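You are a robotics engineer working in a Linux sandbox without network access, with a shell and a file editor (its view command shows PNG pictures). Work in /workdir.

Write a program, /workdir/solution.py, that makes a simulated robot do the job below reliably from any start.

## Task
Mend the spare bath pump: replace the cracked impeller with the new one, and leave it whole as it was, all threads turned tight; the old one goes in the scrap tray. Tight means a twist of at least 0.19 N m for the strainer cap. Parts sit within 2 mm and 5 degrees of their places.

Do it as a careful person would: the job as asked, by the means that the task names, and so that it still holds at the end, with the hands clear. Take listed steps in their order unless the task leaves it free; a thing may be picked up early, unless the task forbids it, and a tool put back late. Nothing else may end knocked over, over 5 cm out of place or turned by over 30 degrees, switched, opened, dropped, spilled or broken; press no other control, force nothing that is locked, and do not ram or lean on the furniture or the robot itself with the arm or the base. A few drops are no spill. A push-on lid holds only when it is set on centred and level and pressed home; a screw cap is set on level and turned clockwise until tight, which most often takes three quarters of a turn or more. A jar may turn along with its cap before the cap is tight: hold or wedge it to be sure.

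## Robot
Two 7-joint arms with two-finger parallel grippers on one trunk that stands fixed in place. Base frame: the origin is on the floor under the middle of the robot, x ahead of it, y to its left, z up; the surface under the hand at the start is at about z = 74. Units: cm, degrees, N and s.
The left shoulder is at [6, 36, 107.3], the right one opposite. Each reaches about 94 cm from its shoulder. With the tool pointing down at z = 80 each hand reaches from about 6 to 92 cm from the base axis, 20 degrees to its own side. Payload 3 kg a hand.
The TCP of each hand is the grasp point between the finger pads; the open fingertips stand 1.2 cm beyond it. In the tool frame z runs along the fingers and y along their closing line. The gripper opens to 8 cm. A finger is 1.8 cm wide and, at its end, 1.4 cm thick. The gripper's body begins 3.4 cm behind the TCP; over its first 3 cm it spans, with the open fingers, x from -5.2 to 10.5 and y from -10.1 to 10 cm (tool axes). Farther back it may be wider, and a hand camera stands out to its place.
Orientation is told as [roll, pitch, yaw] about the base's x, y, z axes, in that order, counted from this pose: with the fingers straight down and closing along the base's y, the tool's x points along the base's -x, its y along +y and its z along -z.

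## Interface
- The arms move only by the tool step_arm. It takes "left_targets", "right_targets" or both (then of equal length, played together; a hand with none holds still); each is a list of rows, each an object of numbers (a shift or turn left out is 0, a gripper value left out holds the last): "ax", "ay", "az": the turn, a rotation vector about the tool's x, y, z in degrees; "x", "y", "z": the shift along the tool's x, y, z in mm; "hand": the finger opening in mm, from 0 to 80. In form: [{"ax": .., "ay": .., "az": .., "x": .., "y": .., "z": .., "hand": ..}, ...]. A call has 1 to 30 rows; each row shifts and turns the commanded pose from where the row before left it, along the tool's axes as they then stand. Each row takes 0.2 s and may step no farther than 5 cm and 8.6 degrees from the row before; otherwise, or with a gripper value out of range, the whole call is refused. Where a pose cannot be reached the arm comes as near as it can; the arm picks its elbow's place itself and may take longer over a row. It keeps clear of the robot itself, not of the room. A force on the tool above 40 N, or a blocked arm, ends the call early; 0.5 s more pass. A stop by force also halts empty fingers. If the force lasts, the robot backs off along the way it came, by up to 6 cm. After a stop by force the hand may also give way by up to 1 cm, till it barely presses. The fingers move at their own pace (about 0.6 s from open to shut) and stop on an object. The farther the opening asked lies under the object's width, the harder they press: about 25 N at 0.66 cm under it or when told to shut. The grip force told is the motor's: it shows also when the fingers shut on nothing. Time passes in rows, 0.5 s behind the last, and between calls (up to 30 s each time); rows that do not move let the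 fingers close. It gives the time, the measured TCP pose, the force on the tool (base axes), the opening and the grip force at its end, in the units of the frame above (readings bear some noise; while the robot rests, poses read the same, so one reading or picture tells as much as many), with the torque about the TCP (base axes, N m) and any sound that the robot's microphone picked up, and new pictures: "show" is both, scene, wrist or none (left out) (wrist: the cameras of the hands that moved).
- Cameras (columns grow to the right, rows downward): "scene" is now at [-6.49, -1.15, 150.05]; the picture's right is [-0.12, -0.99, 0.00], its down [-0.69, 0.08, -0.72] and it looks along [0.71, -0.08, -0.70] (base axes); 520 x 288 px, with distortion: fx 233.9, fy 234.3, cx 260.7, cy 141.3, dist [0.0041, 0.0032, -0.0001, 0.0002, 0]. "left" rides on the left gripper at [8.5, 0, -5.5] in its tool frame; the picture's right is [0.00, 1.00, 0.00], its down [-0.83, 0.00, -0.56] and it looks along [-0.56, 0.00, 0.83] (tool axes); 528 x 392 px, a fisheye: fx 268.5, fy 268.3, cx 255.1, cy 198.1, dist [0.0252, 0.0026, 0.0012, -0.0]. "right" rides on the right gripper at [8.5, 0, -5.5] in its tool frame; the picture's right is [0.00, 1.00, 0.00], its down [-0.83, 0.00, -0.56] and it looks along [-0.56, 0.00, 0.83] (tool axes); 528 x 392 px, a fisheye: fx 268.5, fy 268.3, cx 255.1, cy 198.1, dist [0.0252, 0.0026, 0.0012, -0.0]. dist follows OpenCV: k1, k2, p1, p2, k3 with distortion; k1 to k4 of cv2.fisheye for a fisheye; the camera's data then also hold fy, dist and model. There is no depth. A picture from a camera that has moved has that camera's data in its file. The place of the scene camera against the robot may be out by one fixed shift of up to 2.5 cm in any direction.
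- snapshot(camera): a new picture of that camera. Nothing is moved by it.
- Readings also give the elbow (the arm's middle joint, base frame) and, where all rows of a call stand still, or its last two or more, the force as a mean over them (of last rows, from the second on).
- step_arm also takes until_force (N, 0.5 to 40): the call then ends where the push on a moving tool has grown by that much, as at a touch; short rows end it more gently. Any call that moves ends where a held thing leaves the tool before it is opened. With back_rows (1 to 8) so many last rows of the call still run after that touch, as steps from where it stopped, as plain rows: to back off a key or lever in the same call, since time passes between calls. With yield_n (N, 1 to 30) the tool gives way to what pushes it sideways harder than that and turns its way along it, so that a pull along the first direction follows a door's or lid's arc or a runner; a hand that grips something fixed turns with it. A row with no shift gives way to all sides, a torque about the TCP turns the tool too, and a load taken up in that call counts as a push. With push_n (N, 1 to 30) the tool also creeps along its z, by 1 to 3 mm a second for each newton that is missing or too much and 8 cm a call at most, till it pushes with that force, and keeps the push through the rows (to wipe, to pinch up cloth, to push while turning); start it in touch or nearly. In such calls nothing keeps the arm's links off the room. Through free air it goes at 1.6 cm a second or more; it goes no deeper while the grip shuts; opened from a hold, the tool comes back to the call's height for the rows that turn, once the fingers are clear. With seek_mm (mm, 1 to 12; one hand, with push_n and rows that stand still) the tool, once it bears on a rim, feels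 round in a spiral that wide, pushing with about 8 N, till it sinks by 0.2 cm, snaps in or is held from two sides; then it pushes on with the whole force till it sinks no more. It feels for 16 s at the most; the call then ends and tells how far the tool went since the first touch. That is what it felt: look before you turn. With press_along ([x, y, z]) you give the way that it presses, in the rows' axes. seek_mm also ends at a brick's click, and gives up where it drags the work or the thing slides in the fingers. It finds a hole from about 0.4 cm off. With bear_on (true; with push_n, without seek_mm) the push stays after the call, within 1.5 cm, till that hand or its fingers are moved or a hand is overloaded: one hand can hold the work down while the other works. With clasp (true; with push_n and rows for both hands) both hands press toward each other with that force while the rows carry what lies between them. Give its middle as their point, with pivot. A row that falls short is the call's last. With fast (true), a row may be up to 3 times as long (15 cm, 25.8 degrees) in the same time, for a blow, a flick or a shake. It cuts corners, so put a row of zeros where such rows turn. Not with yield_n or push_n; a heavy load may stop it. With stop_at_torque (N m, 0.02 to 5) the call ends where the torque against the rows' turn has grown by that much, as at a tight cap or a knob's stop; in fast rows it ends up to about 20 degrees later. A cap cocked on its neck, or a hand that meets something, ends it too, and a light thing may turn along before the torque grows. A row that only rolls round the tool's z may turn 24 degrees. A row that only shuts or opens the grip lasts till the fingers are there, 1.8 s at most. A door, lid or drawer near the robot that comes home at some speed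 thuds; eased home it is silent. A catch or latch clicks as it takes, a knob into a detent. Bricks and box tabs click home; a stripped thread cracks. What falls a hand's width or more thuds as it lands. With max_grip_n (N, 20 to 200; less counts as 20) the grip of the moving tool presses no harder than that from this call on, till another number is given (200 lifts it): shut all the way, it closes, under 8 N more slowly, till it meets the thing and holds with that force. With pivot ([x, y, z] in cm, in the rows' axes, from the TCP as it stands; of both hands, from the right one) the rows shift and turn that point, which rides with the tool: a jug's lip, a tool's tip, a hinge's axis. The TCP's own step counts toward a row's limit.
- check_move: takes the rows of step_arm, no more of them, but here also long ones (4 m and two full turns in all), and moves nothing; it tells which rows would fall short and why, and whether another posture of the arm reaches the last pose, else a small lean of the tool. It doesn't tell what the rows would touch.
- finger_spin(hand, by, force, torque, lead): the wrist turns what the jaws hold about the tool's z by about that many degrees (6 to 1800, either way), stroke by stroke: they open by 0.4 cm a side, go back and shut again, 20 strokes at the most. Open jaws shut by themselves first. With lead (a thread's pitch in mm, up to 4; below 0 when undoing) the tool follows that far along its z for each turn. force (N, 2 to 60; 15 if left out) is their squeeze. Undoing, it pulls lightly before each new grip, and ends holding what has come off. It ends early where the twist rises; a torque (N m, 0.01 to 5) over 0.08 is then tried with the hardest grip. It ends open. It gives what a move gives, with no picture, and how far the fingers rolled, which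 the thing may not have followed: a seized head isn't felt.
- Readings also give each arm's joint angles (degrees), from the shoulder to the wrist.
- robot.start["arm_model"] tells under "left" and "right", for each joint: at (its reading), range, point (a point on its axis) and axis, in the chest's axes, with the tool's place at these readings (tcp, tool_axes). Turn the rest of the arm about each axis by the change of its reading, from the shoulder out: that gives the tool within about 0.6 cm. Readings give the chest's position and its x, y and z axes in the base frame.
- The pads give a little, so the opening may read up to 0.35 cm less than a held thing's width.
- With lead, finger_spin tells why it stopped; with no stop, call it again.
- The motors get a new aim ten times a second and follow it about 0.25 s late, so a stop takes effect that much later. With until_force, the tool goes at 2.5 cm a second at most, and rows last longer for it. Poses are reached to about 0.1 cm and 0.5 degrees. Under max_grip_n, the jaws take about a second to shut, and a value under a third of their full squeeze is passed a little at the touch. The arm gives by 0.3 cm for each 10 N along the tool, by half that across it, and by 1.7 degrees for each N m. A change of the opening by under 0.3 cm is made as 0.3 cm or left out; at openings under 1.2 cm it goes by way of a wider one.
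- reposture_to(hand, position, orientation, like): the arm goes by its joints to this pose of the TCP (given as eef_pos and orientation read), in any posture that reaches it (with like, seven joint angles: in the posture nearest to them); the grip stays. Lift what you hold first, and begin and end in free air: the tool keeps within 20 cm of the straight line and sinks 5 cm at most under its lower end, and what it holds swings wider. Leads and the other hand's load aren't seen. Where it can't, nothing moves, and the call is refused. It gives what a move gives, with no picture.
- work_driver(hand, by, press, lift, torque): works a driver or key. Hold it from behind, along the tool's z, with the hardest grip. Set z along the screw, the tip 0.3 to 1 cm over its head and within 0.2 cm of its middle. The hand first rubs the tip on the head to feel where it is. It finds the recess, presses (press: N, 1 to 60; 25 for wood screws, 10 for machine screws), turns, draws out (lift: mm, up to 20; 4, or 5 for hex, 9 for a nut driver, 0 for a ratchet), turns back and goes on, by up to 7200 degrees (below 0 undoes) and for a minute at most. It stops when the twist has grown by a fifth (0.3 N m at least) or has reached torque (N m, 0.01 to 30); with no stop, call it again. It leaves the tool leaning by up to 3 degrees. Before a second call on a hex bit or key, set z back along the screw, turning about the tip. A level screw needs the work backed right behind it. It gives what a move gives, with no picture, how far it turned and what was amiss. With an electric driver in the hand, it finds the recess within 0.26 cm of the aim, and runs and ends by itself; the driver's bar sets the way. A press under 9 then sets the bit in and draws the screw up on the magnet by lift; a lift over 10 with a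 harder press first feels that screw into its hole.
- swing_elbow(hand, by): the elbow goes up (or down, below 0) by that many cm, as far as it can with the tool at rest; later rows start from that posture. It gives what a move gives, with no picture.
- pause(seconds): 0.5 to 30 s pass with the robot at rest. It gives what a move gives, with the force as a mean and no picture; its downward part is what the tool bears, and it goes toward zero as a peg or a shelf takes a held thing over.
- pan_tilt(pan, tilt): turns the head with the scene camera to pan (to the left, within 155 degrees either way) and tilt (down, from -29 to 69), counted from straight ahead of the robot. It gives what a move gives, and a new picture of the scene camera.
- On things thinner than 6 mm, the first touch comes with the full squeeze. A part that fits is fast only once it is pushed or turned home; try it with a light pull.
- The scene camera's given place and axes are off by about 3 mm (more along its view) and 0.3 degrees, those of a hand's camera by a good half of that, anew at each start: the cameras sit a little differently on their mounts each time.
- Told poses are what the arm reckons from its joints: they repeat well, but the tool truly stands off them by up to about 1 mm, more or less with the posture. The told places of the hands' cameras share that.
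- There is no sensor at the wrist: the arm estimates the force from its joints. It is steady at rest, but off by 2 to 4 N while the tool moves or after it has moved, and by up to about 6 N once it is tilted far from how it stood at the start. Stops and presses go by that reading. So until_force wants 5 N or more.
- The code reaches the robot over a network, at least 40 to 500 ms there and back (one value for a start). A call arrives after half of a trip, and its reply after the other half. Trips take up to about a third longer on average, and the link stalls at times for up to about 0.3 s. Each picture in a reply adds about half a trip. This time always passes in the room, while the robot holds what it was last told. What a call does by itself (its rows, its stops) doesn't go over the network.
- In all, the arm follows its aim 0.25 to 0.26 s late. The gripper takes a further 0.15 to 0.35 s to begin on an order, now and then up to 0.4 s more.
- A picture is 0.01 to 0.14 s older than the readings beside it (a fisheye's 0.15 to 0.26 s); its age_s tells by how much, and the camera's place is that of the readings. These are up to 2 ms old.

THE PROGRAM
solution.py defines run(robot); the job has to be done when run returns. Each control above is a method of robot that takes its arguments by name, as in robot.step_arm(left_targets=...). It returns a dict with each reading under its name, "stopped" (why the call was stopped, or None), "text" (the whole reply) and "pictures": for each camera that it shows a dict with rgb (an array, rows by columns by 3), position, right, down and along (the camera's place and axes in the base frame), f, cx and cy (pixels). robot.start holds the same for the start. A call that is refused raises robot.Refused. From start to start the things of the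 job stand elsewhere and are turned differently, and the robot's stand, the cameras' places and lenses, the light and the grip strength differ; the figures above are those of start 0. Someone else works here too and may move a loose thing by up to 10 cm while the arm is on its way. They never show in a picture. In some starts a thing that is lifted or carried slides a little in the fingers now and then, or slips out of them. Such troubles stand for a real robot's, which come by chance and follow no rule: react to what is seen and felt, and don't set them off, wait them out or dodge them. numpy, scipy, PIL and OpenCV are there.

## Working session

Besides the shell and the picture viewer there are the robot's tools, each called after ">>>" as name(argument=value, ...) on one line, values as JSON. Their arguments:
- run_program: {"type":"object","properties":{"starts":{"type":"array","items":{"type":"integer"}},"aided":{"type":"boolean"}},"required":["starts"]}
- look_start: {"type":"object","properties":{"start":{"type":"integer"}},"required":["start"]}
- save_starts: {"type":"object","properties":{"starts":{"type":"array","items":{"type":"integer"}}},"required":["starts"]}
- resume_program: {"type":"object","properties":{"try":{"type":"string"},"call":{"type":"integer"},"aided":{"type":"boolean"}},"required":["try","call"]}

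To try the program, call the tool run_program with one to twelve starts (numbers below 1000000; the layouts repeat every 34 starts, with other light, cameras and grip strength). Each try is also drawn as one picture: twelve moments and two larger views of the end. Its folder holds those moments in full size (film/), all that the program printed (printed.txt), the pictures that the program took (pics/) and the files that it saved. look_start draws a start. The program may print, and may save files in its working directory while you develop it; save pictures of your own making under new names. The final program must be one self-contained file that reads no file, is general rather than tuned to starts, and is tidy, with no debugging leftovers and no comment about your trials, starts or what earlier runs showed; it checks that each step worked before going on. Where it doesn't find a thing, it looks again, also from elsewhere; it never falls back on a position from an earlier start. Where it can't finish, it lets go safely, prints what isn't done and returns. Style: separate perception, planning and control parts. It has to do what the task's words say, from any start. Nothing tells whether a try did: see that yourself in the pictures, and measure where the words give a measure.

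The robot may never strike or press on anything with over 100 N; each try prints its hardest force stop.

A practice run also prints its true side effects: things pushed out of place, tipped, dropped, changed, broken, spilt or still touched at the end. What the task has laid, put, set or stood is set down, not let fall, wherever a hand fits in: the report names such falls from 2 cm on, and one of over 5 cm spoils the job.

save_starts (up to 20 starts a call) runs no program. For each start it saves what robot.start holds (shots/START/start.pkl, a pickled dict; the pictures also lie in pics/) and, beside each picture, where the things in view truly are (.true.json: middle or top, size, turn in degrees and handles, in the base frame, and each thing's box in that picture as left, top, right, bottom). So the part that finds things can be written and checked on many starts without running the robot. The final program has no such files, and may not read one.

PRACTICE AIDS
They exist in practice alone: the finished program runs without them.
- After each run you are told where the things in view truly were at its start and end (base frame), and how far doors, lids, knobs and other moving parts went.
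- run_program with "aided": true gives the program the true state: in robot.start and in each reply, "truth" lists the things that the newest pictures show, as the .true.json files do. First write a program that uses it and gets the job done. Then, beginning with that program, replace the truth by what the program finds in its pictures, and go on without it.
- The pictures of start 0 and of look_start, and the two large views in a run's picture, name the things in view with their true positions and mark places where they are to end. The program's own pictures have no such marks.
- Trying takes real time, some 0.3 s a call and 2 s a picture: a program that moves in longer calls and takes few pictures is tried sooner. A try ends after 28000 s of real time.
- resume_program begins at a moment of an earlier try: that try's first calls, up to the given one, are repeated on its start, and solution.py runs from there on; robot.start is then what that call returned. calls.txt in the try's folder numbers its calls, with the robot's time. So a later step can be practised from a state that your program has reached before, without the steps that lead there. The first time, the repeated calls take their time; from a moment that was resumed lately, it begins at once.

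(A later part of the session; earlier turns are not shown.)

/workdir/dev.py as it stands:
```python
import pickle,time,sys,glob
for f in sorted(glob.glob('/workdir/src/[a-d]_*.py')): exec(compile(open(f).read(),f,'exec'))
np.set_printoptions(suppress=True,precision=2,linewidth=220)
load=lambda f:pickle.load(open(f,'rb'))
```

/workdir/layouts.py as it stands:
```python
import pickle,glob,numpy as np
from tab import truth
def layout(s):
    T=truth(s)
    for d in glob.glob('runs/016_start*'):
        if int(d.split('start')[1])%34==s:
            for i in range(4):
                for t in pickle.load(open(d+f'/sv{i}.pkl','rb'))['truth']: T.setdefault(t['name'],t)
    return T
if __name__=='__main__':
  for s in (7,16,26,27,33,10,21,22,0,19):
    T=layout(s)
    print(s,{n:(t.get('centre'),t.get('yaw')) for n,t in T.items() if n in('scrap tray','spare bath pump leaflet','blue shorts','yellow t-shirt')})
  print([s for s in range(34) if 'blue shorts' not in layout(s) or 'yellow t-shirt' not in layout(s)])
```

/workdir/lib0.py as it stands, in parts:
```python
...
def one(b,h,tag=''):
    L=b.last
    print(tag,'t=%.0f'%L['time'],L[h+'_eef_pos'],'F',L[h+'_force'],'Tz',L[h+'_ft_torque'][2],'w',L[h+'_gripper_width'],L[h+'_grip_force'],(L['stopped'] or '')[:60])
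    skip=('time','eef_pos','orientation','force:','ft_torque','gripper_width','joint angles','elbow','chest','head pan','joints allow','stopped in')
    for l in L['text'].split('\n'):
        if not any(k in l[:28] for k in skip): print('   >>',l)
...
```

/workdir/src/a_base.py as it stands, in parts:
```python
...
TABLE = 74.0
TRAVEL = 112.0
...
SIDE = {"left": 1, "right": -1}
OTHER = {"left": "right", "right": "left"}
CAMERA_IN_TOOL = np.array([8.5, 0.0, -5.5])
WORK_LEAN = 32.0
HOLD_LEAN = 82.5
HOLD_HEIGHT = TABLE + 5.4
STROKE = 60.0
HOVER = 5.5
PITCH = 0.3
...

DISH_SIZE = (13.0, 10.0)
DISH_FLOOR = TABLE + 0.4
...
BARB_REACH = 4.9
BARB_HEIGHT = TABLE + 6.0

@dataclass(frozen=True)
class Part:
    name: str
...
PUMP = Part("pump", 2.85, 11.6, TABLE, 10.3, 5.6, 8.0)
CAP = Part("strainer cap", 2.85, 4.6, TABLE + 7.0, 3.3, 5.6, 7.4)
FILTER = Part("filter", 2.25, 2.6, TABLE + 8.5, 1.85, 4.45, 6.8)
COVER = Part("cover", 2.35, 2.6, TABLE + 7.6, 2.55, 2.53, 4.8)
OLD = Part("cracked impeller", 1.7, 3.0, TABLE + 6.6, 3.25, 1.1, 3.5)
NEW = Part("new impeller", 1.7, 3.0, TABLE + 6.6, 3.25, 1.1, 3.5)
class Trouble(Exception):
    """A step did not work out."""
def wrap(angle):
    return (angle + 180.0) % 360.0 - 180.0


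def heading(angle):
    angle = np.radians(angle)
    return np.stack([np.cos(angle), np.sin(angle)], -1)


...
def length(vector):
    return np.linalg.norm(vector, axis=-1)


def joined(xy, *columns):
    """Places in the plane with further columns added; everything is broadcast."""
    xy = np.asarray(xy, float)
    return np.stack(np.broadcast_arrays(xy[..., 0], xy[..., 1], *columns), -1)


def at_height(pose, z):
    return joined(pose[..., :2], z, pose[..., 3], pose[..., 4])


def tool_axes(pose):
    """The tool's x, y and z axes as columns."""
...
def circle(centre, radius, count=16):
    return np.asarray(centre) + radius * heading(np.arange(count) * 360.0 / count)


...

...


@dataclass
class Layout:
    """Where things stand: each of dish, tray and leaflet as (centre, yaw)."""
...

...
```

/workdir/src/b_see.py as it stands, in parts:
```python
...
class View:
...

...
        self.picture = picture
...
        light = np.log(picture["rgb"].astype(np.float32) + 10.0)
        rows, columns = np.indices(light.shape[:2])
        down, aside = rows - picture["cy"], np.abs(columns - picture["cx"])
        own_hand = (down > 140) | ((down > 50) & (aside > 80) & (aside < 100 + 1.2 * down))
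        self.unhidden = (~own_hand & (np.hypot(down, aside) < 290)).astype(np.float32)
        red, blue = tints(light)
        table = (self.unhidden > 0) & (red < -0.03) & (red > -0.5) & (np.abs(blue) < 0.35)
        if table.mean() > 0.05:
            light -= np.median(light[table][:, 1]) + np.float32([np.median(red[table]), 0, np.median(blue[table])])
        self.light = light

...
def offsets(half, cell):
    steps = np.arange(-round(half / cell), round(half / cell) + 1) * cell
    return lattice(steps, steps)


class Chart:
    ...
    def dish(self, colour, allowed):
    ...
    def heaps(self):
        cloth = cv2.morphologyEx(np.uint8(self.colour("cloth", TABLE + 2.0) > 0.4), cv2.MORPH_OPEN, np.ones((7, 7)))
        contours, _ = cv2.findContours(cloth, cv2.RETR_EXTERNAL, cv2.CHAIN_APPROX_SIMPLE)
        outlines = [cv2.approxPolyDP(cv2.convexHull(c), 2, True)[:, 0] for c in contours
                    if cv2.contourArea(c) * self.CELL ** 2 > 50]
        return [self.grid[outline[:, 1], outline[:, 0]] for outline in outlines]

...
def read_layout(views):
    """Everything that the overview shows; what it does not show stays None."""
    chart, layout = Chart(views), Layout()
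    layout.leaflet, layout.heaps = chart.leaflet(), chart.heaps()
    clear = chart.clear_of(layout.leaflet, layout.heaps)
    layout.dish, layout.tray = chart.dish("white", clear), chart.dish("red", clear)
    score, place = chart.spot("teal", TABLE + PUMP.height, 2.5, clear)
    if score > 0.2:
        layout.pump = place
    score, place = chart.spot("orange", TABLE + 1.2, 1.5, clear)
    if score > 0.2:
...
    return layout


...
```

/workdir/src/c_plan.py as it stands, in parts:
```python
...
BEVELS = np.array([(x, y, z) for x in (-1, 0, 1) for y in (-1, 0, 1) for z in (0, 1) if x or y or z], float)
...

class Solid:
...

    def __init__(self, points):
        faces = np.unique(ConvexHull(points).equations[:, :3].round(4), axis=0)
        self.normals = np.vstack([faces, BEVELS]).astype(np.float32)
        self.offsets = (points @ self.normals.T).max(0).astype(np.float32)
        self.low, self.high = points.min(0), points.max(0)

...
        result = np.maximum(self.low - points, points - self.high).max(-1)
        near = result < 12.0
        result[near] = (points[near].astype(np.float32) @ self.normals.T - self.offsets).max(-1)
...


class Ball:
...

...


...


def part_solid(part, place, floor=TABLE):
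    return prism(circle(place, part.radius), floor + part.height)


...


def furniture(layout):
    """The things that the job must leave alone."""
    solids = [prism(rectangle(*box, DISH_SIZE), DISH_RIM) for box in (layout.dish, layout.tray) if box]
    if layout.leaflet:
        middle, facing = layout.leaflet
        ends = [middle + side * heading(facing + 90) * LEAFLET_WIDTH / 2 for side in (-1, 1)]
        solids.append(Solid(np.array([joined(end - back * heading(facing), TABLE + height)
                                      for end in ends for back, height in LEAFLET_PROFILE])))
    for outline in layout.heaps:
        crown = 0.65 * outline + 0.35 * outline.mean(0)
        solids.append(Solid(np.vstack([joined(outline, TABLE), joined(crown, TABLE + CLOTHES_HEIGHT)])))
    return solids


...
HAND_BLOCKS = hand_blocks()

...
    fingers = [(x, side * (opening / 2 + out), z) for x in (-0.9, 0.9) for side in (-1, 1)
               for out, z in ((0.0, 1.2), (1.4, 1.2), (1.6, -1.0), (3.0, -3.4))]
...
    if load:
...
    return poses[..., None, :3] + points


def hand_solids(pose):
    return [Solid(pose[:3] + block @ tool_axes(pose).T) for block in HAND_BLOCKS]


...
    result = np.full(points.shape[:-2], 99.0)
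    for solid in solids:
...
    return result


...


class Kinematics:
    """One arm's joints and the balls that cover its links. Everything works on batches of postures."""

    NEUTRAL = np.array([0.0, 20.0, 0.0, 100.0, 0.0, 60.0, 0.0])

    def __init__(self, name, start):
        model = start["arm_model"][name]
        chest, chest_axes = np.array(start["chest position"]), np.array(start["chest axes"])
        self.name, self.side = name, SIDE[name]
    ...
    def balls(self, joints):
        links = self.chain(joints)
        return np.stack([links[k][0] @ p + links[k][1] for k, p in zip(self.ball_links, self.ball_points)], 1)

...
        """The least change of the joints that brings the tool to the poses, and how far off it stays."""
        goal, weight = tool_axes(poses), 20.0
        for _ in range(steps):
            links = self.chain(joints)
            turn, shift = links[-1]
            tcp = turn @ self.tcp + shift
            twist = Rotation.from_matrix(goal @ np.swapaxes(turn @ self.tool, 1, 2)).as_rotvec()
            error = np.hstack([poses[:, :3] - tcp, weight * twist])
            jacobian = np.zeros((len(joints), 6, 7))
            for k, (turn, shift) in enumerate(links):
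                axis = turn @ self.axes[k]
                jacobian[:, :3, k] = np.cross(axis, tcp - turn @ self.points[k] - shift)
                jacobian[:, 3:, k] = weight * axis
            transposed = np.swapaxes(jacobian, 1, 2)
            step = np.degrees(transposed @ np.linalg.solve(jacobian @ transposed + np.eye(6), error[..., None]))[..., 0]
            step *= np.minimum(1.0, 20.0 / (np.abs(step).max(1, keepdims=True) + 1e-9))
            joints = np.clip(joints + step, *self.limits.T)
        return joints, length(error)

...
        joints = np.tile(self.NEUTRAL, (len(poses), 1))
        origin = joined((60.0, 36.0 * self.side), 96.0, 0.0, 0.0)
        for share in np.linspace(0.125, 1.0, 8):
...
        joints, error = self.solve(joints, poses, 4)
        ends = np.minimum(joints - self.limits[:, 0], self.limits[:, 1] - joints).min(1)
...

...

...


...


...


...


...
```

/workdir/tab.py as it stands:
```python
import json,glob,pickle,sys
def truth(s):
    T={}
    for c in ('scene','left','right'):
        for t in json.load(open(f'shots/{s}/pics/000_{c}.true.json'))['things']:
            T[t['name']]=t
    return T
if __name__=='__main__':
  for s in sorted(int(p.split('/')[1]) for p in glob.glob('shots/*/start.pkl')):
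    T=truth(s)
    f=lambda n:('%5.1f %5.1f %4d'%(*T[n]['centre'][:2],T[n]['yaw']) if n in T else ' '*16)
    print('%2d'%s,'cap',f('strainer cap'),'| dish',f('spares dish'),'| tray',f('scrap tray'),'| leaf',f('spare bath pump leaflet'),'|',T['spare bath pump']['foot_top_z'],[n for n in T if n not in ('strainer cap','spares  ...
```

```bash
cd /workdir; python3 - <<'EOF'
s=open('src/c_plan.py').read()
a=s.index('class Solid:'); b=s.index('def furniture')
s=s[:a]+'''class Solid:
    """The convex hull of some points. Heights are known better than places: room above its top counts fourfold."""

    def __init__(self, points):
        faces = np.unique(ConvexHull(points).equations[:, :3].round(4), axis=0)
        self.normals = np.vstack([faces, BEVELS]).astype(np.float32)
        self.offsets = (points @ self.normals.T).max(0).astype(np.float32)
        self.low, self.high = points.min(0), points.max(0)

    def distance(self, points, exact_heights=False):
        result = np.maximum(self.low - points, points - self.high).max(-1)
        near = result < 12.0
        result[near] = (points[near].astype(np.float32) @ self.normals.T - self.offsets).max(-1)
        return np.maximum(result, 4.0 * (points[..., 2] - self.high[2])) if exact_heights else result


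class Ball:
    def __init__(self, centre, radius):
        self.centre, self.radius = centre, radius

    def distance(self, points, exact_heights=False):
        return length(points - self.centre) - self.radius


def prism(outline, top):
    return Solid(np.vstack([joined(outline, TABLE - 5.0), joined(outline, top)]))


def part_solid(part, place, floor=TABLE):
    return prism(circle(place, part.radius), floor + part.height)


def pump_solids(place, barb):
    tip = place + BARB_REACH * heading(barb + np.array([-8.0, 8.0]))
    return [part_solid(PUMP, place), prism(np.vstack([circle(place, 1.0), tip]), BARB_HEIGHT + 0.7)]


'''+s[b:]
a=s.index('def hand_points'); b=s.index('class Kinematics')
s=s[:a]+'''def hand_points(poses, opening, load=None):
    """Points all over the hand, and over a part that it carries upright."""
    fingers = [(x, side * (opening / 2 + out), z) for x in (-0.9, 0.9) for side in (-1, 1)
               for out, z in ((0.0, 1.2), (1.4, 1.2), (1.6, -1.0), (3.0, -3.4))]
    points = np.vstack(HAND_BLOCKS + [fingers]) @ np.swapaxes(tool_axes(poses), -1, -2)
    if load:
        rims = np.vstack([joined(circle((0, 0), load.radius), z - load.grasp) for z in (0.0, load.height)])
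        points = np.concatenate([points, np.broadcast_to(rims, poses.shape[:-1] + rims.shape)], -2)
    return poses[..., None, :3] + points


def hand_solids(pose):
    return [Solid(pose[:3] + block @ tool_axes(pose).T) for block in HAND_BLOCKS]


def gap(points, solids, radii=None):
    """The least distance from each set of points (or of balls) to the solids."""
    result = np.full(points.shape[:-2], 99.0)
    for solid in solids:
        distances = solid.distance(points, True) if radii is None else solid.distance(points) - radii
        result = np.minimum(result, distances.min(-1))
    return result


def floor_gap(places, solids):
    """The room around places on the table."""
    return gap(joined(places, TABLE + 0.5)[..., None, :], solids)


'''+s[b:]
s=s.replace('''    def solve(self, joints, poses, steps=6, fixed=None):''','''    def solve(self, joints, poses, steps):''')
s=s.replace('''                if k != fixed:
                    axis = turn @ self.axes[k]
                    jacobian[:, :3, k] = np.cross(axis, tcp - turn @ self.points[k] - shift)
                    jacobian[:, 3:, k] = weight * axis
''','''                axis = turn @ self.axes[k]
                jacobian[:, :3, k] = np.cross(axis, tcp - turn @ self.points[k] - shift)
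                jacobian[:, 3:, k] = weight * axis
''')
a=s.index('    def postures(')
s=s[:a]+'''    def postures(self, poses):
        """Elbow-up postures for the poses, and by how many degrees each keeps off joint ends and a stretched elbow."""
        joints = np.tile(self.NEUTRAL, (len(poses), 1))
        origin = joined((60.0, 36.0 * self.side), 96.0, 0.0, 0.0)
        for share in np.linspace(0.125, 1.0, 8):
            joints, _ = self.solve(joints, origin + share * (poses - origin), 2)
        joints, error = self.solve(joints, poses, 4)
        ends = np.minimum(joints - self.limits[:, 0], self.limits[:, 1] - joints).min(1)
        return joints, np.where(error < 0.1, np.minimum(ends - 4.0, joints[:, 3] - 38.0), -20.0)

    def solids(self, pose, joints=None):
        """This arm as an obstacle for the other one."""
        joints = self.postures(pose[None])[0] if joints is None else np.array([joints], float)
        return hand_solids(pose) + [Ball(centre, radius) for centre, radius in zip(self.balls(joints)[0], self.radii)]

    def merit(self, poses, opening, solids, load=None):
        """One figure for each pose, in cm of clearance: 3 at best, and below 0 where the pose is of no use."""
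        flat = poses.reshape(-1, 5)
        result = np.minimum(gap(hand_points(flat, opening, load), solids), 3.0)
        free = result > 0
        if free.any():
            joints, ease = self.postures(flat[free])
            links = gap(self.balls(joints), solids, self.radii) - 1.0
            result[free] = np.minimum(result[free], np.minimum(links, ease / 5.0))
        return result.reshape(poses.shape[:-1])


def rest_pose(name):
    return joined((52.0, 40.0 * SIDE[name]), TRAVEL, 0.0, 0.0)


def raised(pose, by=HOVER):
    return at_height(pose, pose[..., 2] + by)


def backed_off(pose, by=4.0):
    return pose + joined(by * heading(pose[..., 3]), 0.0, 0.0, 0.0)


def azimuths(arm, step=15.0):
    return arm.side * np.arange(-195.0, 126.0, step)


def pick_best(options, merits, costs, least=0.2):
    """The option with the best merit for its cost, and that merit; None if there is no usable one."""
    scores = np.where(merits > least, merits - costs, -np.inf)
    if not scores.size or np.isinf(scores.max()):
        return None, 0.0
    index = np.unravel_index(scores.argmax(), scores.shape)
    return options[index], float(merits[index])


def plan_reach(arm, part, place, floor, solids, azimuth_now=None):
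    """The pose in which an arm best takes or leaves a part that stands at a place."""
    poses = joined(place, floor + part.grasp, azimuths(arm), WORK_LEAN)
    wanted = 90.0 * arm.side if azimuth_now is None else azimuth_now
    merits = arm.merit(np.stack([poses, raised(poses)]), part.opening, solids).min(0)
    return pick_best(poses, merits, 0.005 * np.abs(poses[:, 3] - wanted))


def plan_overhead(arm, place, height, solids, azimuth_now):
    """A pose with the camera straight above a place."""
    poses = joined(place, height, azimuths(arm)[:, None], np.array([WORK_LEAN, WORK_LEAN / 2]))
    poses[..., :3] -= tool_axes(poses) @ CAMERA_IN_TOOL
    costs = 0.005 * np.abs(poses[..., 3] - azimuth_now) + 0.03 * (WORK_LEAN - poses[..., 4])
    return pick_best(poses, arm.merit(poses, 8.0, solids), costs)


def plan_spot(arm, part, near, azimuth, solids, taker=None):
    """The pose in which to stand a part on the table. `taker` is another arm, with its obstacles, that must reach it."""
    places = near + offsets(25.0, 2.5).reshape(-1, 2)
    places = places[(np.abs(places[:, 0] - 65.0) < 25.0) & (np.abs(places[:, 1]) < 45.0)]
    places = places[floor_gap(places, solids) > max(part.radius + 2.5, part.opening / 2 + 2.2)]
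    poses = joined(places[:, None], TABLE + part.grasp, azimuth + np.arange(-90.0, 61.0, 30.0) * arm.side, WORK_LEAN)
    merits = arm.merit(poses, part.opening, solids)
    if taker:
        other, obstacles = taker
        taking = joined(places[:, None], TABLE + part.grasp, azimuths(other, 40.0), WORK_LEAN)
        merits = np.minimum(merits, other.merit(taking, part.opening, obstacles).max(1, keepdims=True))
    costs = 0.06 * length(poses[..., :2] - near) + 0.006 * np.abs(poses[..., 3] - azimuth)
    return pick_best(poses, merits, costs, 0.8)


def plan_transfer(arms, origin, goal, turn, solids):
    """An arm and the pose in which it grasps the pump by the cap to shift it to `goal` and turn it by `turn`."""
    best, best_score = None, -np.inf
    for arm in arms:
        poses = joined(origin, TABLE + PUMP.grasp, azimuths(arm)[:, None], np.array([0.0, 16.0, WORK_LEAN]))
        change = joined(goal - origin, 0.0, turn, 0.0)
        sweep = [poses + share * change for share in np.linspace(0, 1, 6)] + [raised(poses), raised(poses + change)]
        merits = arm.merit(np.stack(sweep), PUMP.opening, solids).min(0)
        pose, merit = pick_best(poses, merits, 0.002 * np.abs(poses[..., 3] + turn / 2), 0.8)
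        if pose is not None and merit > best_score:
            best, best_score = (arm.name, pose), merit
    return best


@dataclass
class Station:
    """Where the pump is worked on, and from which sides."""
    holder: str
    place: np.ndarray
    hold_azimuth: float
    work_azimuth: float

    @property
    def worker(self):
        return OTHER[self.holder]

    def hold_pose(self, place):
        return backed_off(joined(place, HOLD_HEIGHT, self.hold_azimuth, HOLD_LEAN), 0.3)

    def barb_error(self, barb):
        return wrap(self.hold_azimuth + 180.0 - barb)

    def suits(self, place, barb):
        return length(place - self.place) < 1.2 and abs(self.barb_error(barb)) < 30.0


def rank_stations(arms, layout):
    """Usable stations, best first. The pump must get there in a straight line over bare table."""
    solids = furniture(layout) + [part_solid(part, *where) for part, where in layout.parts.items()]
    places = layout.pump + offsets(24.0, 2.0).reshape(-1, 2)
    places = places[(np.abs(places[:, 0] - 64.0) < 18.0) & (np.abs(places[:, 1]) < 22.0)]
    way = layout.pump + np.linspace(0.1, 1.0, 10)[:, None, None] * (places - layout.pump)
    room = floor_gap(way, solids)
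    places = places[(room.min(0) > min(4.0, floor_gap(layout.pump[None], solids)[0] - 0.1)) & (room[-1] > 5.0)]
    ranked = []
    for name, holder in arms.items():
        worker = arms[OTHER[name]]
        holds = joined(places[:, None], HOLD_HEIGHT, holder.side * np.arange(70.0, 121.0, 10.0), HOLD_LEAN)
        holds = holds.reshape(-1, 5)
        hold_merits = holder.merit(np.stack([holds, backed_off(holds, 4.5)]), 8.0, solids).min(0)
        holds, hold_merits = holds[hold_merits > 1.0], hold_merits[hold_merits > 1.0]
        ends = wrap(holds[:, 3:4] + 180.0) + np.array([-15.0, 0.0, 15.0]) + STROKE * np.array([-0.5, 0.5])[:, None, None]
        work_merits = worker.merit(joined(holds[:, None, :2], CAP.seat + CAP.grasp, ends, WORK_LEAN), 8.0, solids).min(0)
        for hold, hold_merit, middles, merits in zip(holds, hold_merits, ends.mean(0), work_merits):
            k = np.argmax(merits - np.array([0.1, 0.0, 0.1]))
            station = Station(name, hold[:2], hold[3], middles[k])
            score = (min(hold_merit, merits[k]) - 0.04 * length(station.place - layout.pump)
                     - 0.003 * abs(station.barb_error(layout.barb)) + 0.8 * station.suits(layout.pump, layout.barb))
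            if merits[k] > 1.0:
                ranked.append((score, station))
    return [station for _, station in sorted(ranked, key=lambda entry: -entry[0])]


def has_room_for_parts(arms, layout, station):
    """Whether the worker finds spots for everything that it lays out, with the holder in place."""
    solids = furniture(layout) + pump_solids(station.place, station.hold_azimuth + 180.0)
    solids += [part_solid(part, *where) for part, where in layout.parts.items()]
    solids += arms[station.holder].solids(station.hold_pose(station.place))
    for part in (CAP, FILTER, COVER, OLD):
        pose, _ = plan_spot(arms[station.worker], part, station.place, station.work_azimuth, solids)
        if pose is None:
            return False
        solids.append(part_solid(part, pose[:2]))
    return True


def plan_station(arms, layout):
    """A station and the transfer that brings the pump there: (arm, grasp pose, turn), or None if it stands right."""
    solids = furniture(layout) + [part_solid(part, *where) for part, where in layout.parts.items()]
    for station in rank_stations(arms, layout)[:60]:
        transfer = None
        if not station.suits(layout.pump, layout.barb):
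            error = station.barb_error(layout.barb)
            turn = error - np.clip(error, -15.0, 15.0)
            grasp = plan_transfer(arms.values(), layout.pump, station.place, turn, solids)
            if grasp is None:
                continue
            transfer = (*grasp, turn)
        if has_room_for_parts(arms, layout, station):
            return station, transfer
    raise Trouble("there is no room to work on the pump")


def plan_route(arm, start, goal, opening, solids, load=None):
    """Waypoints from one pose to another: up, across as low as is safe, and down."""
    def merit_along(waypoints):
        poses = [a + share * (b - a) for a, b in zip([start] + waypoints, waypoints)
                 for share in np.linspace(0, 1, 2 + int(max(length((b - a)[:3]) / 1.5, np.abs(b - a)[3:].max() / 6)))]
        return arm.merit(np.array(poses), opening, solids, load).min()

    needed = min(2.0, arm.merit(np.stack([start, goal]), opening, solids, load).min()) - 0.2
    lowest, middle, rest = max(start[2], goal[2]), (start[:2] + goal[:2]) / 2, rest_pose(arm.name)[:2]
    best, best_merit = None, min(needed, 0.0) - 1e-6
    for turning_place in (None, start[:2], goal[:2], (middle + rest) / 2, rest):
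        for z in [*np.arange(lowest, TRAVEL - 1.0, 3.0), max(lowest, TRAVEL)]:
            turn = [] if turning_place is None else [joined(turning_place, z, *end[3:]) for end in (start, goal)]
            waypoints = [at_height(start, z), *turn, at_height(goal, z), goal]
            merit = merit_along(waypoints)
            if merit > max(needed, 0.0):
                return waypoints
            if merit > best_merit:
                best, best_merit = waypoints, merit
    if best is None:
        raise Trouble(f"the {arm.name} arm finds no free way")
    return best
'''
open('src/c_plan.py','w').write(s)
s=open('src/a_base.py').read()
s=s.replace("STROKE = 60.0\n","STROKE = 60.0\nHOVER = 5.5\nPITCH = 0.3\nTHREAD_LENGTH = 0.8\nTIGHT = 0.42\n")
open('src/a_base.py','w').write(s)
s=open('src/b_see.py').read()
s=s.replace("CAP_RINGS = ((4.3, 2.8, 1),)\n","").replace("layout.parts[NEW] = place\n","layout.parts[NEW] = (place, layout.floor_at(place))\n")
s=s.replace('''    def __init__(self, picture):
        self.picture = picture
        self.eye = np.array(picture["position"])
''','''    def __init__(self, picture, misplacement=(0.0, 0.0)):
        self.picture = picture
        self.image_axes = np.array([picture["right"], picture["down"]]).T
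        self.eye = np.array(picture["position"]) + self.image_axes @ misplacement
''')
open('src/b_see.py','w').write(s)
s=open('src/a_base.py').read()
s+='''
    def floor_at(self, place):
        return DISH_FLOOR if lies_in(place, self.dish) or lies_in(place, self.tray) else TABLE
'''
s=s.replace('''@dataclass
class Layout:''','''def lies_in(place, dish, margin=0.0):
    return dish is not None and all(abs((place - dish[0]) @ heading(dish[1] + turn)) < size / 2 - margin
                                    for turn, size in zip((0, 90), DISH_SIZE))


@dataclass
class Layout:''')
open('src/a_base.py','w').write(s)
EOF
cat > pl1.py <<'EOF'
from dev import *
from layouts import layout
np.set_printoptions(suppress=True,precision=1,linewidth=200)
def true_layout(s):
    T=layout(s); L=Layout()
    c=lambda n:np.array(T[n]['centre'][:2])
    L.pump=c('strainer cap'); L.barb=T['spare bath pump']['yaw']+90
    L.dish=(c('spares dish'),T['spares dish']['yaw']); L.tray=(c('scrap tray'),T['scrap tray']['yaw'])
    n='spare bath pump leaflet'
    if n in T: f=T[n]['yaw']-90; L.leaflet=(c(n)+9.65*heading(f),f)
    else: L.leaflet=(np.array([L.dish[0][0]+12,0.]),180.)
    for n,r in (('blue shorts',15),('yellow t-shirt',12)):
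        if n in T: L.heaps.append(circle(c(n),r,10))
    L.parts={NEW:(c('spares dish'),DISH_FLOOR)}
    return L
def arms(s):
    st=pickle.load(open(f'shots/{s}/start.pkl','rb')); return {h:Kinematics(h,st) for h in SIDE}
if __name__=='__main__':
  for s in map(int,sys.argv[1:]):
    L=true_layout(s); K=arms(s); t0=time.time()
    try: st,tf=plan_station(K,L)
    except Trouble as e: print(s,e); continue
    out='%2d %s>%s H%s A%4d W%4d tf %s %.0fs'%(s,L.pump,st.place,st.holder[0],st.hold_azimuth,st.work_azimuth,tf and (tf[0][0],tf[1][3:].tolist(),int(tf[2])),time.time()-t0)
    S=furniture(L)+pump_solids(st.place,st.hold_azimuth+180); W,H=K[st.worker],K[st.holder]; SH=S+H.solids(st.hold_pose(st.place))
    out+=' dish %.1f/%.1f tray %.1f/%.1f'%(plan_reach(W,NEW,L.dish[0],DISH_FLOOR,SH)[1],plan_reach(H,NEW,L.dish[0],DISH_FLOOR,S)[1],plan_reach(W,OLD,L.tray[0],DISH_FLOOR,SH)[1],plan_reach(H,OLD,L.tray[0],DISH_FLOOR,S)[1])
    for p in (CAP,FILTER,COVER,OLD):
        pose,m=plan_spot(W,p,st.place,st.work_azimuth,SH,(H,S) if p is OLD else None)
        if pose is None: out+=' NONE'; continue
        out+=' (%d,%d,%d)%.1f'%(*(pose[:2]-st.place),pose[3],m); SH.append(part_solid(p,pose[:2])); S=S+[SH[-1]]
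    print(out,flush=True)
EOF
(OMP_NUM_THREADS=1 python3 pl1.py $(seq 0 16) > /tmp/o1 & OMP_NUM_THREADS=1 python3 pl1.py $(seq 17 33) > /tmp/o2; wait); cat /tmp/o1 /tmp/o2
```

```text
 0 [66.1 -8.4]>[66.1 -6.4] Hr A -90 W  75 tf ('l', [30.0, 0.0], -50) 2s dish 2.2/1.5 tray 0.0/2.2 (7,7,75)2.9 (-7,20,15)3.0 (17,15,105)3.0 NONE
 1 [75.2 -4.5]>[73.2  3.5] Hr A -80 W  85 tf ('r', [30.0, 0.0], -53) 1s dish 2.2/0.0 tray 0.0/2.2 (5,10,85)3.0 (-2,20,55)3.0 (-2,12,115)1.7 NONE
 2 [73.4  6.2]>[71.4  0.2] Hl A  90 W -75 tf ('l', [-30.0, 0.0], 61) 2s dish 0.0/2.2 tray 2.2/1.4 (7,-7,-75)2.7 (12,-17,-105)3.0 (10,-25,-105)3.0 NONE
 3 [73.4 -5.7]>[73.4 -5.7] Hl A 100 W -80 tf ('l', [-195.0, 16.0], 62) 2s dish 0.0/2.2 tray 2.2/0.8 (5,-10,-80)3.0 (-10,-4,-110)3.0 (7,-17,-80)3.0 (-17,-7,-50)2.2
 4 [79.8 -5.4]>[73.8 -7.4] Hl A  90 W -90 tf ('r', [-90.0, 16.0], 75) 2s dish 0.0/2.2 tray 2.2/0.0 (-5,-9,-90)3.0 (7,-12,-90)3.0 (-2,-17,-90)3.0 (-17,-5,0)3.0
 5 [75.5 12.4]>[71.5 -1.6] Hl A  80 W -85 tf ('l', [-30.0, 0.0], 60) 1s dish 0.0/2.2 tray 2.2/0.0 (7,-7,-85)2.9 (15,-17,-115)3.0 (15,-25,-115)3.0 NONE
 6 [65.6 11. ]>[69.6 11. ] Hr A -80 W 100 tf ('l', [45.0, 0.0], -76) 1s dish 2.2/0.0 tray 0.0/2.2 (7,10,100)3.0 (15,17,100)3.0 (12,25,100)3.0 NONE
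 7 [49.  -8.8]>[49.  -8.8] Hl A 110 W -70 tf ('l', [15.0, 0.0], -23) 3s dish 2.2/0.0 tray 0.0/2.2 (7,-7,-70)3.0 (-7,-7,-100)3.0 (0,-15,-70)3.0 (17,5,-70)3.0
 8 [76.9 -3.4]>[70.9 -1.4] Hr A -90 W  75 tf ('l', [90.0, 32.0], -43) 1s dish 2.2/1.9 tray 0.0/2.2 (7,7,75)2.5 (-12,12,-15)3.0 (12,20,105)3.0 NONE
 9 [75.1 12.6]>[75.1 12.6] Hr A-110 W  85 tf ('l', [15.0, 0.0], -29) 2s dish 2.2/0.0 tray 0.0/2.2 (-15,5,85)3.0 (10,12,115)3.0 (-17,12,85)2.9 NONE
10 [78.  11.9]>[76.  11.9] Hr A-110 W  85 tf ('l', [60.0, 0.0], -113) 2s dish 2.2/0.0 tray 0.0/2.2 (-7,17,25)3.0 (-2,25,55)1.6 (12,25,145)1.5 NONE
11 [74.8  2. ]>[72.8 -2. ] Hl A 100 W -80 tf ('l', [-30.0, 0.0], 61) 1s dish 0.0/2.2 tray 2.2/0.0 (7,-7,-80)2.4 (-5,-17,-20)3.0 (-2,-10,-80)1.1 NONE
12 [80.1 -8.8]>[74.1 -8.8] Hl A 100 W -80 tf ('r', [-60.0, 0.0], 122) 1s dish 0.0/2.2 tray 2.2/0.0 (10,-12,-110)3.0 (10,-22,-110)3.0 (-7,-5,-110)1.7 NONE
13 [73.4 -1.3]>[71.4  0.7] Hr A -90 W  75 tf ('l', [0.0, 0.0], -9) 2s dish 2.2/1.3 tray 0.0/2.2 (5,10,75)3.0 (-10,7,105)3.0 (7,17,75)3.0 (-17,10,45)2.9
14 [ 77.2 -12. ]>[ 75.2 -12. ] Hl A 100 W -80 tf ('r', [-45.0, 0.0], 79) 2s dish 0.0/2.2 tray 2.2/0.0 (5,-10,-80)3.0 (-15,-7,-50)3.0 (5,-20,-110)3.0 NONE
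15 [ 70.3 -13.7]>[ 70.3 -13.7] Hl A  90 W -90 tf None 2s dish 0.0/2.2 tray 2.2/0.0 (-5,-10,-90)3.0 (10,-10,-90)3.0 (-7,-20,-30)3.0 NONE
16 [50.3 -0.5]>[50.3 -0.5] Hl A 120 W -60 tf ('l', [15.0, 0.0], -21) 4s dish 2.2/2.2 tray 0.0/2.2 (5,-10,-60)3.0 (12,2,-30)3.0 (-5,-12,-90)3.0 (15,-7,-60)3.0
17 [74.8  8.5]>[70.8  0.5] Hl A 100 W -80 tf ('l', [-15.0, 0.0], 30) 1s dish 0.0/2.2 tray 2.2/0.0 (7,-7,-80)2.4 (-7,-25,10)3.0 (15,-17,-110)3.0 (-7,-12,-50)1.0
18 [81.1  8.9]>[75.1  8.9] Hr A-110 W  85 tf ('l', [-135.0, 16.0], -89) 2s dish 2.2/0.0 tray 0.0/2.2 (-12,7,85)3.0 (10,20,115)3.0 (7,7,85)2.1 (-20,7,85)1.2
19 [72.8 -9.5]>[66.8 -5.5] Hr A -90 W  75 tf ('l', [75.0, 32.0], -14) 3s dish 2.2/1.7 tray 0.0/2.2 (7,7,75)2.9 (-7,12,75)3.0 (-15,7,45)3.0 (-7,5,105)2.1
20 [65.9  9.1]>[65.9  9.1] Hr A -70 W  95 tf ('l', [45.0, 0.0], -102) 2s dish 2.2/0.0 tray 0.0/2.2 (7,10,95)3.0 (15,17,95)3.0 (15,25,95)3.0 (-10,12,65)1.4
21 [ 82.1 -19.5]>[ 76.1 -11.5] Hl A 100 W -95 tf ('r', [-45.0, 0.0], 105) 1s dish 0.0/2.2 tray 2.2/0.0 (-5,-10,-95)3.0 (5,-15,-95)3.0 (-7,-17,-95)3.0 NONE
22 [ 77.7 -12.4]>[73.7 -8.4] Hl A  90 W -90 tf ('r', [-60.0, 0.0], 114) 1s dish 0.0/2.2 tray 2.2/0.0 (-5,-22,0)3.0 (-5,-9,-60)1.3 (12,-9,-120)2.5 NONE
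23 [72.2 15.4]>[72.2 15.4] Hr A-100 W  80 tf ('l', [45.0, 0.0], -98) 2s dish 2.2/0.0 tray 0.0/2.2 (7,9,80)3.0 (-10,4,110)3.0 (-10,12,80)3.0 (-17,7,50)2.6
24 [67.3  6.4]>[67.3  6.4] Hr A -80 W  85 tf ('l', [60.0, 0.0], -111) 2s dish 2.2/0.0 tray 0.0/2.2 (12,7,85)3.0 (-10,5,115)2.5 (15,14,85)3.0 (-17,7,25)3.0
25 [61.8 10.4]>[63.8  6.4] Hl A 100 W -65 tf ('l', [-15.0, 0.0], 41) 2s dish 0.0/2.2 tray 2.2/2.2 (10,-5,-65)3.0 (17,-12,-95)3.0 (-10,-15,-35)3.0 (-5,-7,-95)2.4
26 [46.5 11.7]>[46.5 11.7] Hl A 120 W -60 tf ('l', [15.0, 0.0], -33) 2s dish 2.2/2.2 tray 0.0/2.2 (5,-10,-60)3.0 (12,2,-30)3.0 (-5,-12,-90)3.0 (15,-7,-60)3.0
27 [68.6  9.8]>[66.6  7.8] Hl A 110 W -70 tf ('l', [15.0, 0.0], -25) 4s dish 2.2/0.0 tray 0.0/2.2 (7,-7,-70)3.0 (-7,-7,-100)3.0 (0,-15,-70)3.0 (-15,-5,-70)2.8
28 [72.4  1.7]>[72.4 -4.3] Hl A  90 W -75 tf ('l', [-75.0, 0.0], 134) 1s dish 0.0/2.2 tray 2.2/0.0 (7,-7,-105)1.9 (17,-25,-135)1.4 (0,-10,-75)1.0 NONE
29 [69.7  2.1]>[69.7  2.1] Hl A  90 W -75 tf ('l', [-45.0, 0.0], 85) 1s dish 0.0/2.2 tray 2.2/0.0 (7,-7,-75)2.9 (-10,-15,-15)3.0 (15,-15,-105)2.9 (-10,-22,-105)1.4
30 [72.8 -4. ]>[70.8 -8. ] Hl A 100 W -80 tf ('l', [-15.0, 0.0], 30) 2s dish 0.0/2.2 tray 2.2/0.0 (-7,-10,-80)3.0 (7,-10,-80)2.7 (15,-15,-110)2.8 (-15,-5,10)1.3
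31 [70.6  2.6]>[70.6  2.6] Hr A -80 W  85 tf ('l', [30.0, 0.0], -48) 2s dish 2.2/0.0 tray 0.0/2.2 (7,7,85)2.9 (-10,10,85)3.0 (15,15,115)3.0 (-12,17,115)3.0
32 [76.1 -1.5]>[74.1 -7.5] Hl A 110 W -85 tf ('r', [-30.0, 0.0], 64) 2s dish 0.0/2.2 tray 2.2/0.0 (-2,-10,-85)3.0 (7,-15,-85)3.0 (7,-22,-85)3.0 (-10,-12,-55)0.9
33 [60.6  5.4]>[60.6  5.4] Hl A 120 W -60 tf None 3s dish 2.2/2.2 tray 0.0/2.2 (4,-10,-60)3.0 (-12,-10,-60)3.0 (-2,-17,-60)3.0 (-12,-20,-60)3.0
```

```bash
cd /workdir; python3 - <<'EOF'
s=open('src/c_plan.py').read()
a=s.index('def plan_spot'); b=s.index('def plan_transfer')
s=s[:a]+'''def plan_spot(arm, part, near, azimuth, solids, keep_free=(), partner=None):
    """The pose in which to stand a part on the table, and its merit.

    The part stays out of the way of the hand at the poses `keep_free`. `partner` is another arm, with its
    obstacles, that must reach the spot too."""
    places = near + offsets(26.0, 2.0).reshape(-1, 2)
    places = places[(np.abs(places[:, 0] - 65.0) < 25.0) & (np.abs(places[:, 1]) < 45.0)]
    places = places[floor_gap(places, solids) > part.radius + 2.5]
    for pose in keep_free:
        top = joined(places[:, None] + circle((0, 0), part.radius), TABLE + part.height)
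        places = places[(gap(top, hand_solids(pose)) > 1.5) & (length(places - pose[:2]) > part.radius + 5.0)]
    limit = np.full(len(places), 2.2)
    if partner:
        other, obstacles = partner
        reaches = joined(places[:, None], TABLE + part.grasp, other.side * np.array([-180, -150, 60, 90, 120]), WORK_LEAN)
        limit = np.minimum(limit, other.merit(reaches, part.opening, obstacles).max(1))
        places, limit = places[limit > 0], limit[limit > 0]
    poses = joined(places[:, None], TABLE + part.grasp, arm.side * np.arange(-30.0, 121.0, 30.0), WORK_LEAN)
    merits = np.minimum(arm.merit(poses, part.opening, solids), limit[:, None])
    costs = 0.06 * length(poses[..., :2] - near) + 0.004 * np.abs(poses[..., 3] - azimuth)
    return pick_best(poses, merits, costs, 0.8)


'''+s[b:]
a=s.index('def has_room_for_parts'); b=s.index('def plan_route')
s=s[:a]+'''def plan_spots(arms, layout, station):
    """Where the parts are laid out while the pump is held, and the worst merit among those spots.

    The new impeller gets a spot if the worker cannot reach it, the old one if the worker cannot reach the tray;
    there they pass from one arm to the other."""
    worker, holder = arms[station.worker], arms[station.holder]
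    solids = furniture(layout) + pump_solids(station.place, station.hold_azimuth + 180.0)
    holding = holder.solids(station.hold_pose(station.place))
    passed = []
    if plan_reach(worker, NEW, *layout.parts[NEW], solids + holding)[1] < 1.2:
        passed.append(NEW)
    else:
        solids.append(part_solid(NEW, *layout.parts[NEW]))
    if plan_reach(worker, OLD, layout.tray[0], DISH_FLOOR, solids + holding)[1] < 1.2:
        passed.append(OLD)
    spots, worst = {}, 3.0
    for part in passed + [CAP, FILTER, COVER]:
        pose, merit = plan_spot(worker, part, station.place, station.work_azimuth, solids + holding,
                                [spots[p] for p in passed if p in spots], (holder, solids) if part in passed else None)
        if pose is None:
            return None, 0.0
        spots[part], worst = pose, min(worst, merit)
        solids = solids + [part_solid(part, pose[:2])]
    return spots, worst


def plan_station(arms, layout):
    """A station with its spots, and the transfer that brings the pump there: (arm, grasp pose, turn) or None."""
    solids = furniture(layout) + [part_solid(part, *where) for part, where in layout.parts.items()]
    best, best_score, tried = None, -np.inf, []
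    for score, station in rank_stations(arms, layout):
        if score < best_score or len(tried) >= 16:
            break
        if any(station.holder == other.holder and length(station.place - other.place) < 3.0 for other in tried):
            continue
        transfer = None
        if not station.suits(layout.pump, layout.barb):
            error = station.barb_error(layout.barb)
            turn = error - np.clip(error, -15.0, 15.0)
            grasp = plan_transfer(arms.values(), layout.pump, station.place, turn, solids)
            if grasp is None:
                continue
            transfer = (*grasp, turn)
        tried.append(station)
        station.spots, merit = plan_spots(arms, layout, station)
        score -= 1.5 * max(0.0, 1.9 - merit)
        if station.spots and score > best_score:
            best, best_score = (station, transfer), score
    if best is None:
        raise Trouble("there is no room to work on the pump")
    return best


'''+s[b:]
s=s.replace('''    work_azimuth: float

''','''    work_azimuth: float
    spots: dict = None

''')
s=s.replace('''    return [station for _, station in sorted(ranked, key=lambda entry: -entry[0])]''','''    return sorted(ranked, key=lambda entry: -entry[0])''').replace('"""Usable stations, best first.','"""Usable stations with their scores, best first.')
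open('src/c_plan.py','w').write(s)
s=open('pl1.py').read()
a=s.index("    S=furniture(L)+pump"); 
s=s[:a]+'''    for p,pose in st.spots.items(): out+=' %s(%d,%d,%d)'%(p.name[:3],*(pose[:2]-st.place),pose[3])
    W,H=K[st.worker],K[st.holder]; S=furniture(L); hp=st.hold_pose(st.place)
    out+=' m%.1f H%.1f W%.1f'%(plan_spots(K,L,st)[1],H.merit(np.stack([hp,backed_off(hp)]),8,S).min(),W.merit(joined(st.place,84.3,st.work_azimuth+np.array([-30,30]),32),8,S).min())
    t0=time.time(); r=plan_route(H,rest_pose(H.name),raised(backed_off(hp),14),8,S+pump_solids(st.place,st.hold_azimuth+180)); out+=' r%d %.1fs'%(len(r),time.time()-t0)
    print(out,flush=True)
'''
open('pl1.py','w').write(s)
EOF
(OMP_NUM_THREADS=1 python3 pl1.py $(seq 0 16) > /tmp/o1 & OMP_NUM_THREADS=1 python3 pl1.py $(seq 17 33) > /tmp/o2; wait); cat /tmp/o1 /tmp/o2
```

```text
 0 [66.1 -8.4]>[66.1 -6.4] Hr A -90 W  75 tf ('l', [30.0, 0.0], -50) 3s cra(-6,26,30) str(6,6,60) fil(-6,16,60) cov(14,10,90) m2.1 H3.0 W3.0 r3 0.0s
 1 [75.2 -4.5]>[71.2  1.5] Hl A  90 W -75 tf ('l', [-165.0, 16.0], 87) 6s new(-2,-14,-60) str(8,-6,-90) fil(8,-14,-90) cov(12,-20,-90) m0.8 H2.6 W2.6 r3 0.0s
 2 [73.4  6.2]>[67.4  6.2] Hr A -70 W  95 tf ('l', [30.0, 0.0], -69) 3s cra(-10,14,90) str(6,7,90) fil(-2,12,120) cov(12,14,90) m2.1 H3.0 W3.0 r3 0.0s
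 3 [73.4 -5.7]>[69.4 -1.7] Hl A  80 W -85 tf ('l', [-135.0, 16.0], 42) 7s new(-10,-12,-60) str(6,-6,-60) fil(0,-12,-120) cov(12,-12,-90) m2.2 H3.0 W3.0 r3 0.0s
 4 [79.8 -5.4]>[73.8 -7.4] Hl A  90 W -90 tf ('r', [-90.0, 16.0], 75) 3s new(-12,-9,-90) str(4,-9,-90) fil(-4,-15,-90) cov(-10,-2,-120) m2.1 H3.0 W3.0 r3 0.0s
 5 [75.5 12.4]>[69.5  6.4] Hl A  90 W -75 tf ('l', [-30.0, 0.0], 70) 3s new(-2,-16,-60) str(4,-10,-90) fil(12,-16,-90) cov(14,-24,-90) m1.9 H2.1 W1.9 r3 0.0s
 6 [65.6 11. ]>[67.6  5. ] Hl A  80 W -85 tf ('l', [-30.0, 0.0], 54) 9s new(-4,-14,-60) str(6,-6,-60) fil(14,-14,-120) cov(-6,-22,0) m1.1 H2.0 W1.6 r3 0.0s
 7 [49.  -8.8]>[49.  -8.8] Hl A 110 W -70 tf ('l', [15.0, 0.0], -23) 4s cra(-6,-6,-90) str(8,-6,-60) fil(0,-12,-90) cov(8,-14,-60) m2.2 H3.0 W3.0 r3 0.0s
 8 [76.9 -3.4]>[70.9 -1.4] Hr A -90 W  75 tf ('l', [90.0, 32.0], -43) 2s cra(-10,12,60) str(8,8,90) fil(14,16,120) cov(10,22,90) m2.2 H3.0 W3.0 r3 0.0s
 9 [75.1 12.6]>[75.1 12.6] Hr A-110 W  85 tf ('l', [15.0, 0.0], -29) 2s cra(-14,8,90) str(8,8,90) fil(8,18,90) cov(-20,14,60) m2.1 H3.0 W3.0 r3 0.0s
10 there is no room to work on the pump
11 [74.8  2. ]>[70.8  2. ] Hl A  90 W -75 tf ('l', [-30.0, 0.0], 51) 4s new(-4,-14,-30) str(8,-10,-90) fil(-2,-22,-30) cov(18,-26,-120) m0.9 H3.0 W2.8 r3 0.0s
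12 [80.1 -8.8]>[70.1 -0.8] Hr A -90 W  75 tf ('l', [-195.0, 32.0], -38) 3s cra(-6,14,60) str(8,8,90) fil(10,16,90) cov(2,14,120) m2.0 H3.0 W3.0 r3 0.0s
13 [73.4 -1.3]>[71.4  0.7] Hr A -90 W  75 tf ('l', [0.0, 0.0], -9) 3s cra(-2,10,60) str(-10,6,90) fil(8,7,90) cov(8,16,90) m2.1 H3.0 W3.0 r3 0.0s
14 [ 77.2 -12. ]>[75.2 -8. ] Hl A  90 W -90 tf ('r', [-30.0, 0.0], 69) 3s new(-12,-10,-90) str(4,-10,-90) fil(4,-18,-90) cov(-10,-2,-120) m2.2 H3.0 W3.0 r3 0.0s
15 [ 70.3 -13.7]>[76.3 -5.7] Hl A  90 W -90 tf ('l', [75.0, 32.0], 12) 11s new(-12,-8,-60) str(4,-10,-90) fil(-4,-16,-90) cov(6,-18,-90) m1.3 H3.0 W2.2 r3 0.0s
16 [50.3 -0.5]>[50.3 -0.5] Hl A 120 W -60 tf ('l', [15.0, 0.0], -21) 4s cra(0,-10,-60) str(-8,-6,-90) fil(10,-4,-60) cov(8,-12,-60) m2.2 H3.0 W3.0 r3 0.0s
17 [74.8  8.5]>[66.8  6.5] Hl A  90 W -75 tf ('l', [-15.0, 0.0], 20) 3s new(6,-14,-60) str(6,-6,-60) fil(-4,-18,0) cov(14,-14,-90) m2.2 H2.7 W3.0 r3 0.0s
18 [81.1  8.9]>[75.1  8.9] Hr A-110 W  85 tf ('l', [-135.0, 16.0], -89) 3s cra(-14,7,90) str(12,9,120) fil(8,22,90) cov(-8,26,90) m2.2 H3.0 W3.0 r3 0.0s
19 [72.8 -9.5]>[66.8 -5.5] Hr A -90 W  75 tf ('l', [75.0, 32.0], -14) 3s cra(-6,6,120) str(6,6,60) fil(-6,16,60) cov(-14,8,60) m2.2 H3.0 W3.0 r3 0.0s
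20 [65.9  9.1]>[69.9  3.1] Hl A  90 W -75 tf ('l', [-15.0, 0.0], 28) 3s new(0,-12,-60) str(-8,-8,-90) fil(8,-8,-90) cov(-8,-16,-60) m2.1 H3.0 W3.0 r3 0.0s
21 there is no room to work on the pump
22 [ 77.7 -12.4]>[69.7  3.6] Hl A  80 W -85 tf ('r', [-45.0, 0.0], 104) 3s new(0,-14,-60) str(8,-6,-90) fil(10,-14,-90) cov(0,-24,-60) m0.9 H1.3 W1.2 r3 0.0s
23 [72.2 15.4]>[72.2 15.4] Hr A-100 W  80 tf ('l', [45.0, 0.0], -98) 3s cra(-6,3,120) str(6,7,60) fil(-12,11,90) cov(-14,3,90) m1.9 H3.0 W3.0 r3 0.0s
24 [67.3  6.4]>[67.3  6.4] Hr A -80 W  85 tf ('l', [60.0, 0.0], -111) 3s cra(-12,9,90) str(-10,0,120) fil(12,6,90) cov(12,13,90) m2.2 H3.0 W3.0 r3 0.0s
25 [61.8 10.4]>[63.8  2.4] Hl A  80 W -85 tf ('l', [-15.0, 0.0], 21) 6s new(-8,-14,-60) str(14,-4,-90) fil(16,-12,-90) cov(16,-20,-90) m2.2 H3.0 W3.0 r3 0.0s
26 [46.5 11.7]>[46.5 11.7] Hl A 120 W -60 tf ('l', [15.0, 0.0], -33) 3s cra(0,-10,-60) str(10,0,-30) fil(10,-8,-60) cov(-6,-16,-60) m2.2 H3.0 W3.0 r3 0.1s
27 [68.6  9.8]>[66.6  7.8] Hl A 110 W -70 tf ('l', [15.0, 0.0], -25) 6s cra(-6,-6,-90) str(10,-6,-90) fil(0,-12,-90) cov(-14,-4,-90) m2.2 H3.0 W3.0 r3 0.0s
28 there is no room to work on the pump
29 [69.7  2.1]>[67.7 -1.9] Hl A  80 W -85 tf ('l', [-45.0, 0.0], 75) 5s new(-8,-14,-60) str(8,-4,-60) fil(16,-12,-120) cov(16,-20,-90) m2.2 H2.7 W3.0 r3 0.0s
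30 [72.8 -4. ]>[66.8 -8. ] Hl A  80 W-100 tf ('l', [0.0, 0.0], 10) 4s new(-6,-14,-60) str(8,-6,-90) fil(16,-12,-90) cov(20,-20,-120) m2.1 H3.0 W3.0 r3 0.0s
31 [70.6  2.6]>[70.6  2.6] Hr A -80 W  85 tf ('l', [30.0, 0.0], -48) 3s cra(-10,0,120) str(6,6,60) fil(-8,8,90) cov(12,12,90) m2.2 H3.0 W3.0 r3 0.0s
32 [76.1 -1.5]>[68.1  0.5] Hr A -80 W  85 tf ('r', [45.0, 0.0], -96) 5s cra(-8,14,30) str(12,6,90) fil(18,14,120) cov(14,20,120) m2.0 H3.0 W3.0 r3 0.0s
33 [60.6  5.4]>[60.6  5.4] Hl A 120 W -60 tf None 3s cra(9,0,-60) str(-4,-10,-60) fil(7,-8,-60) cov(0,-18,-60) m2.2 H2.7 W3.0 r3 0.0s
```

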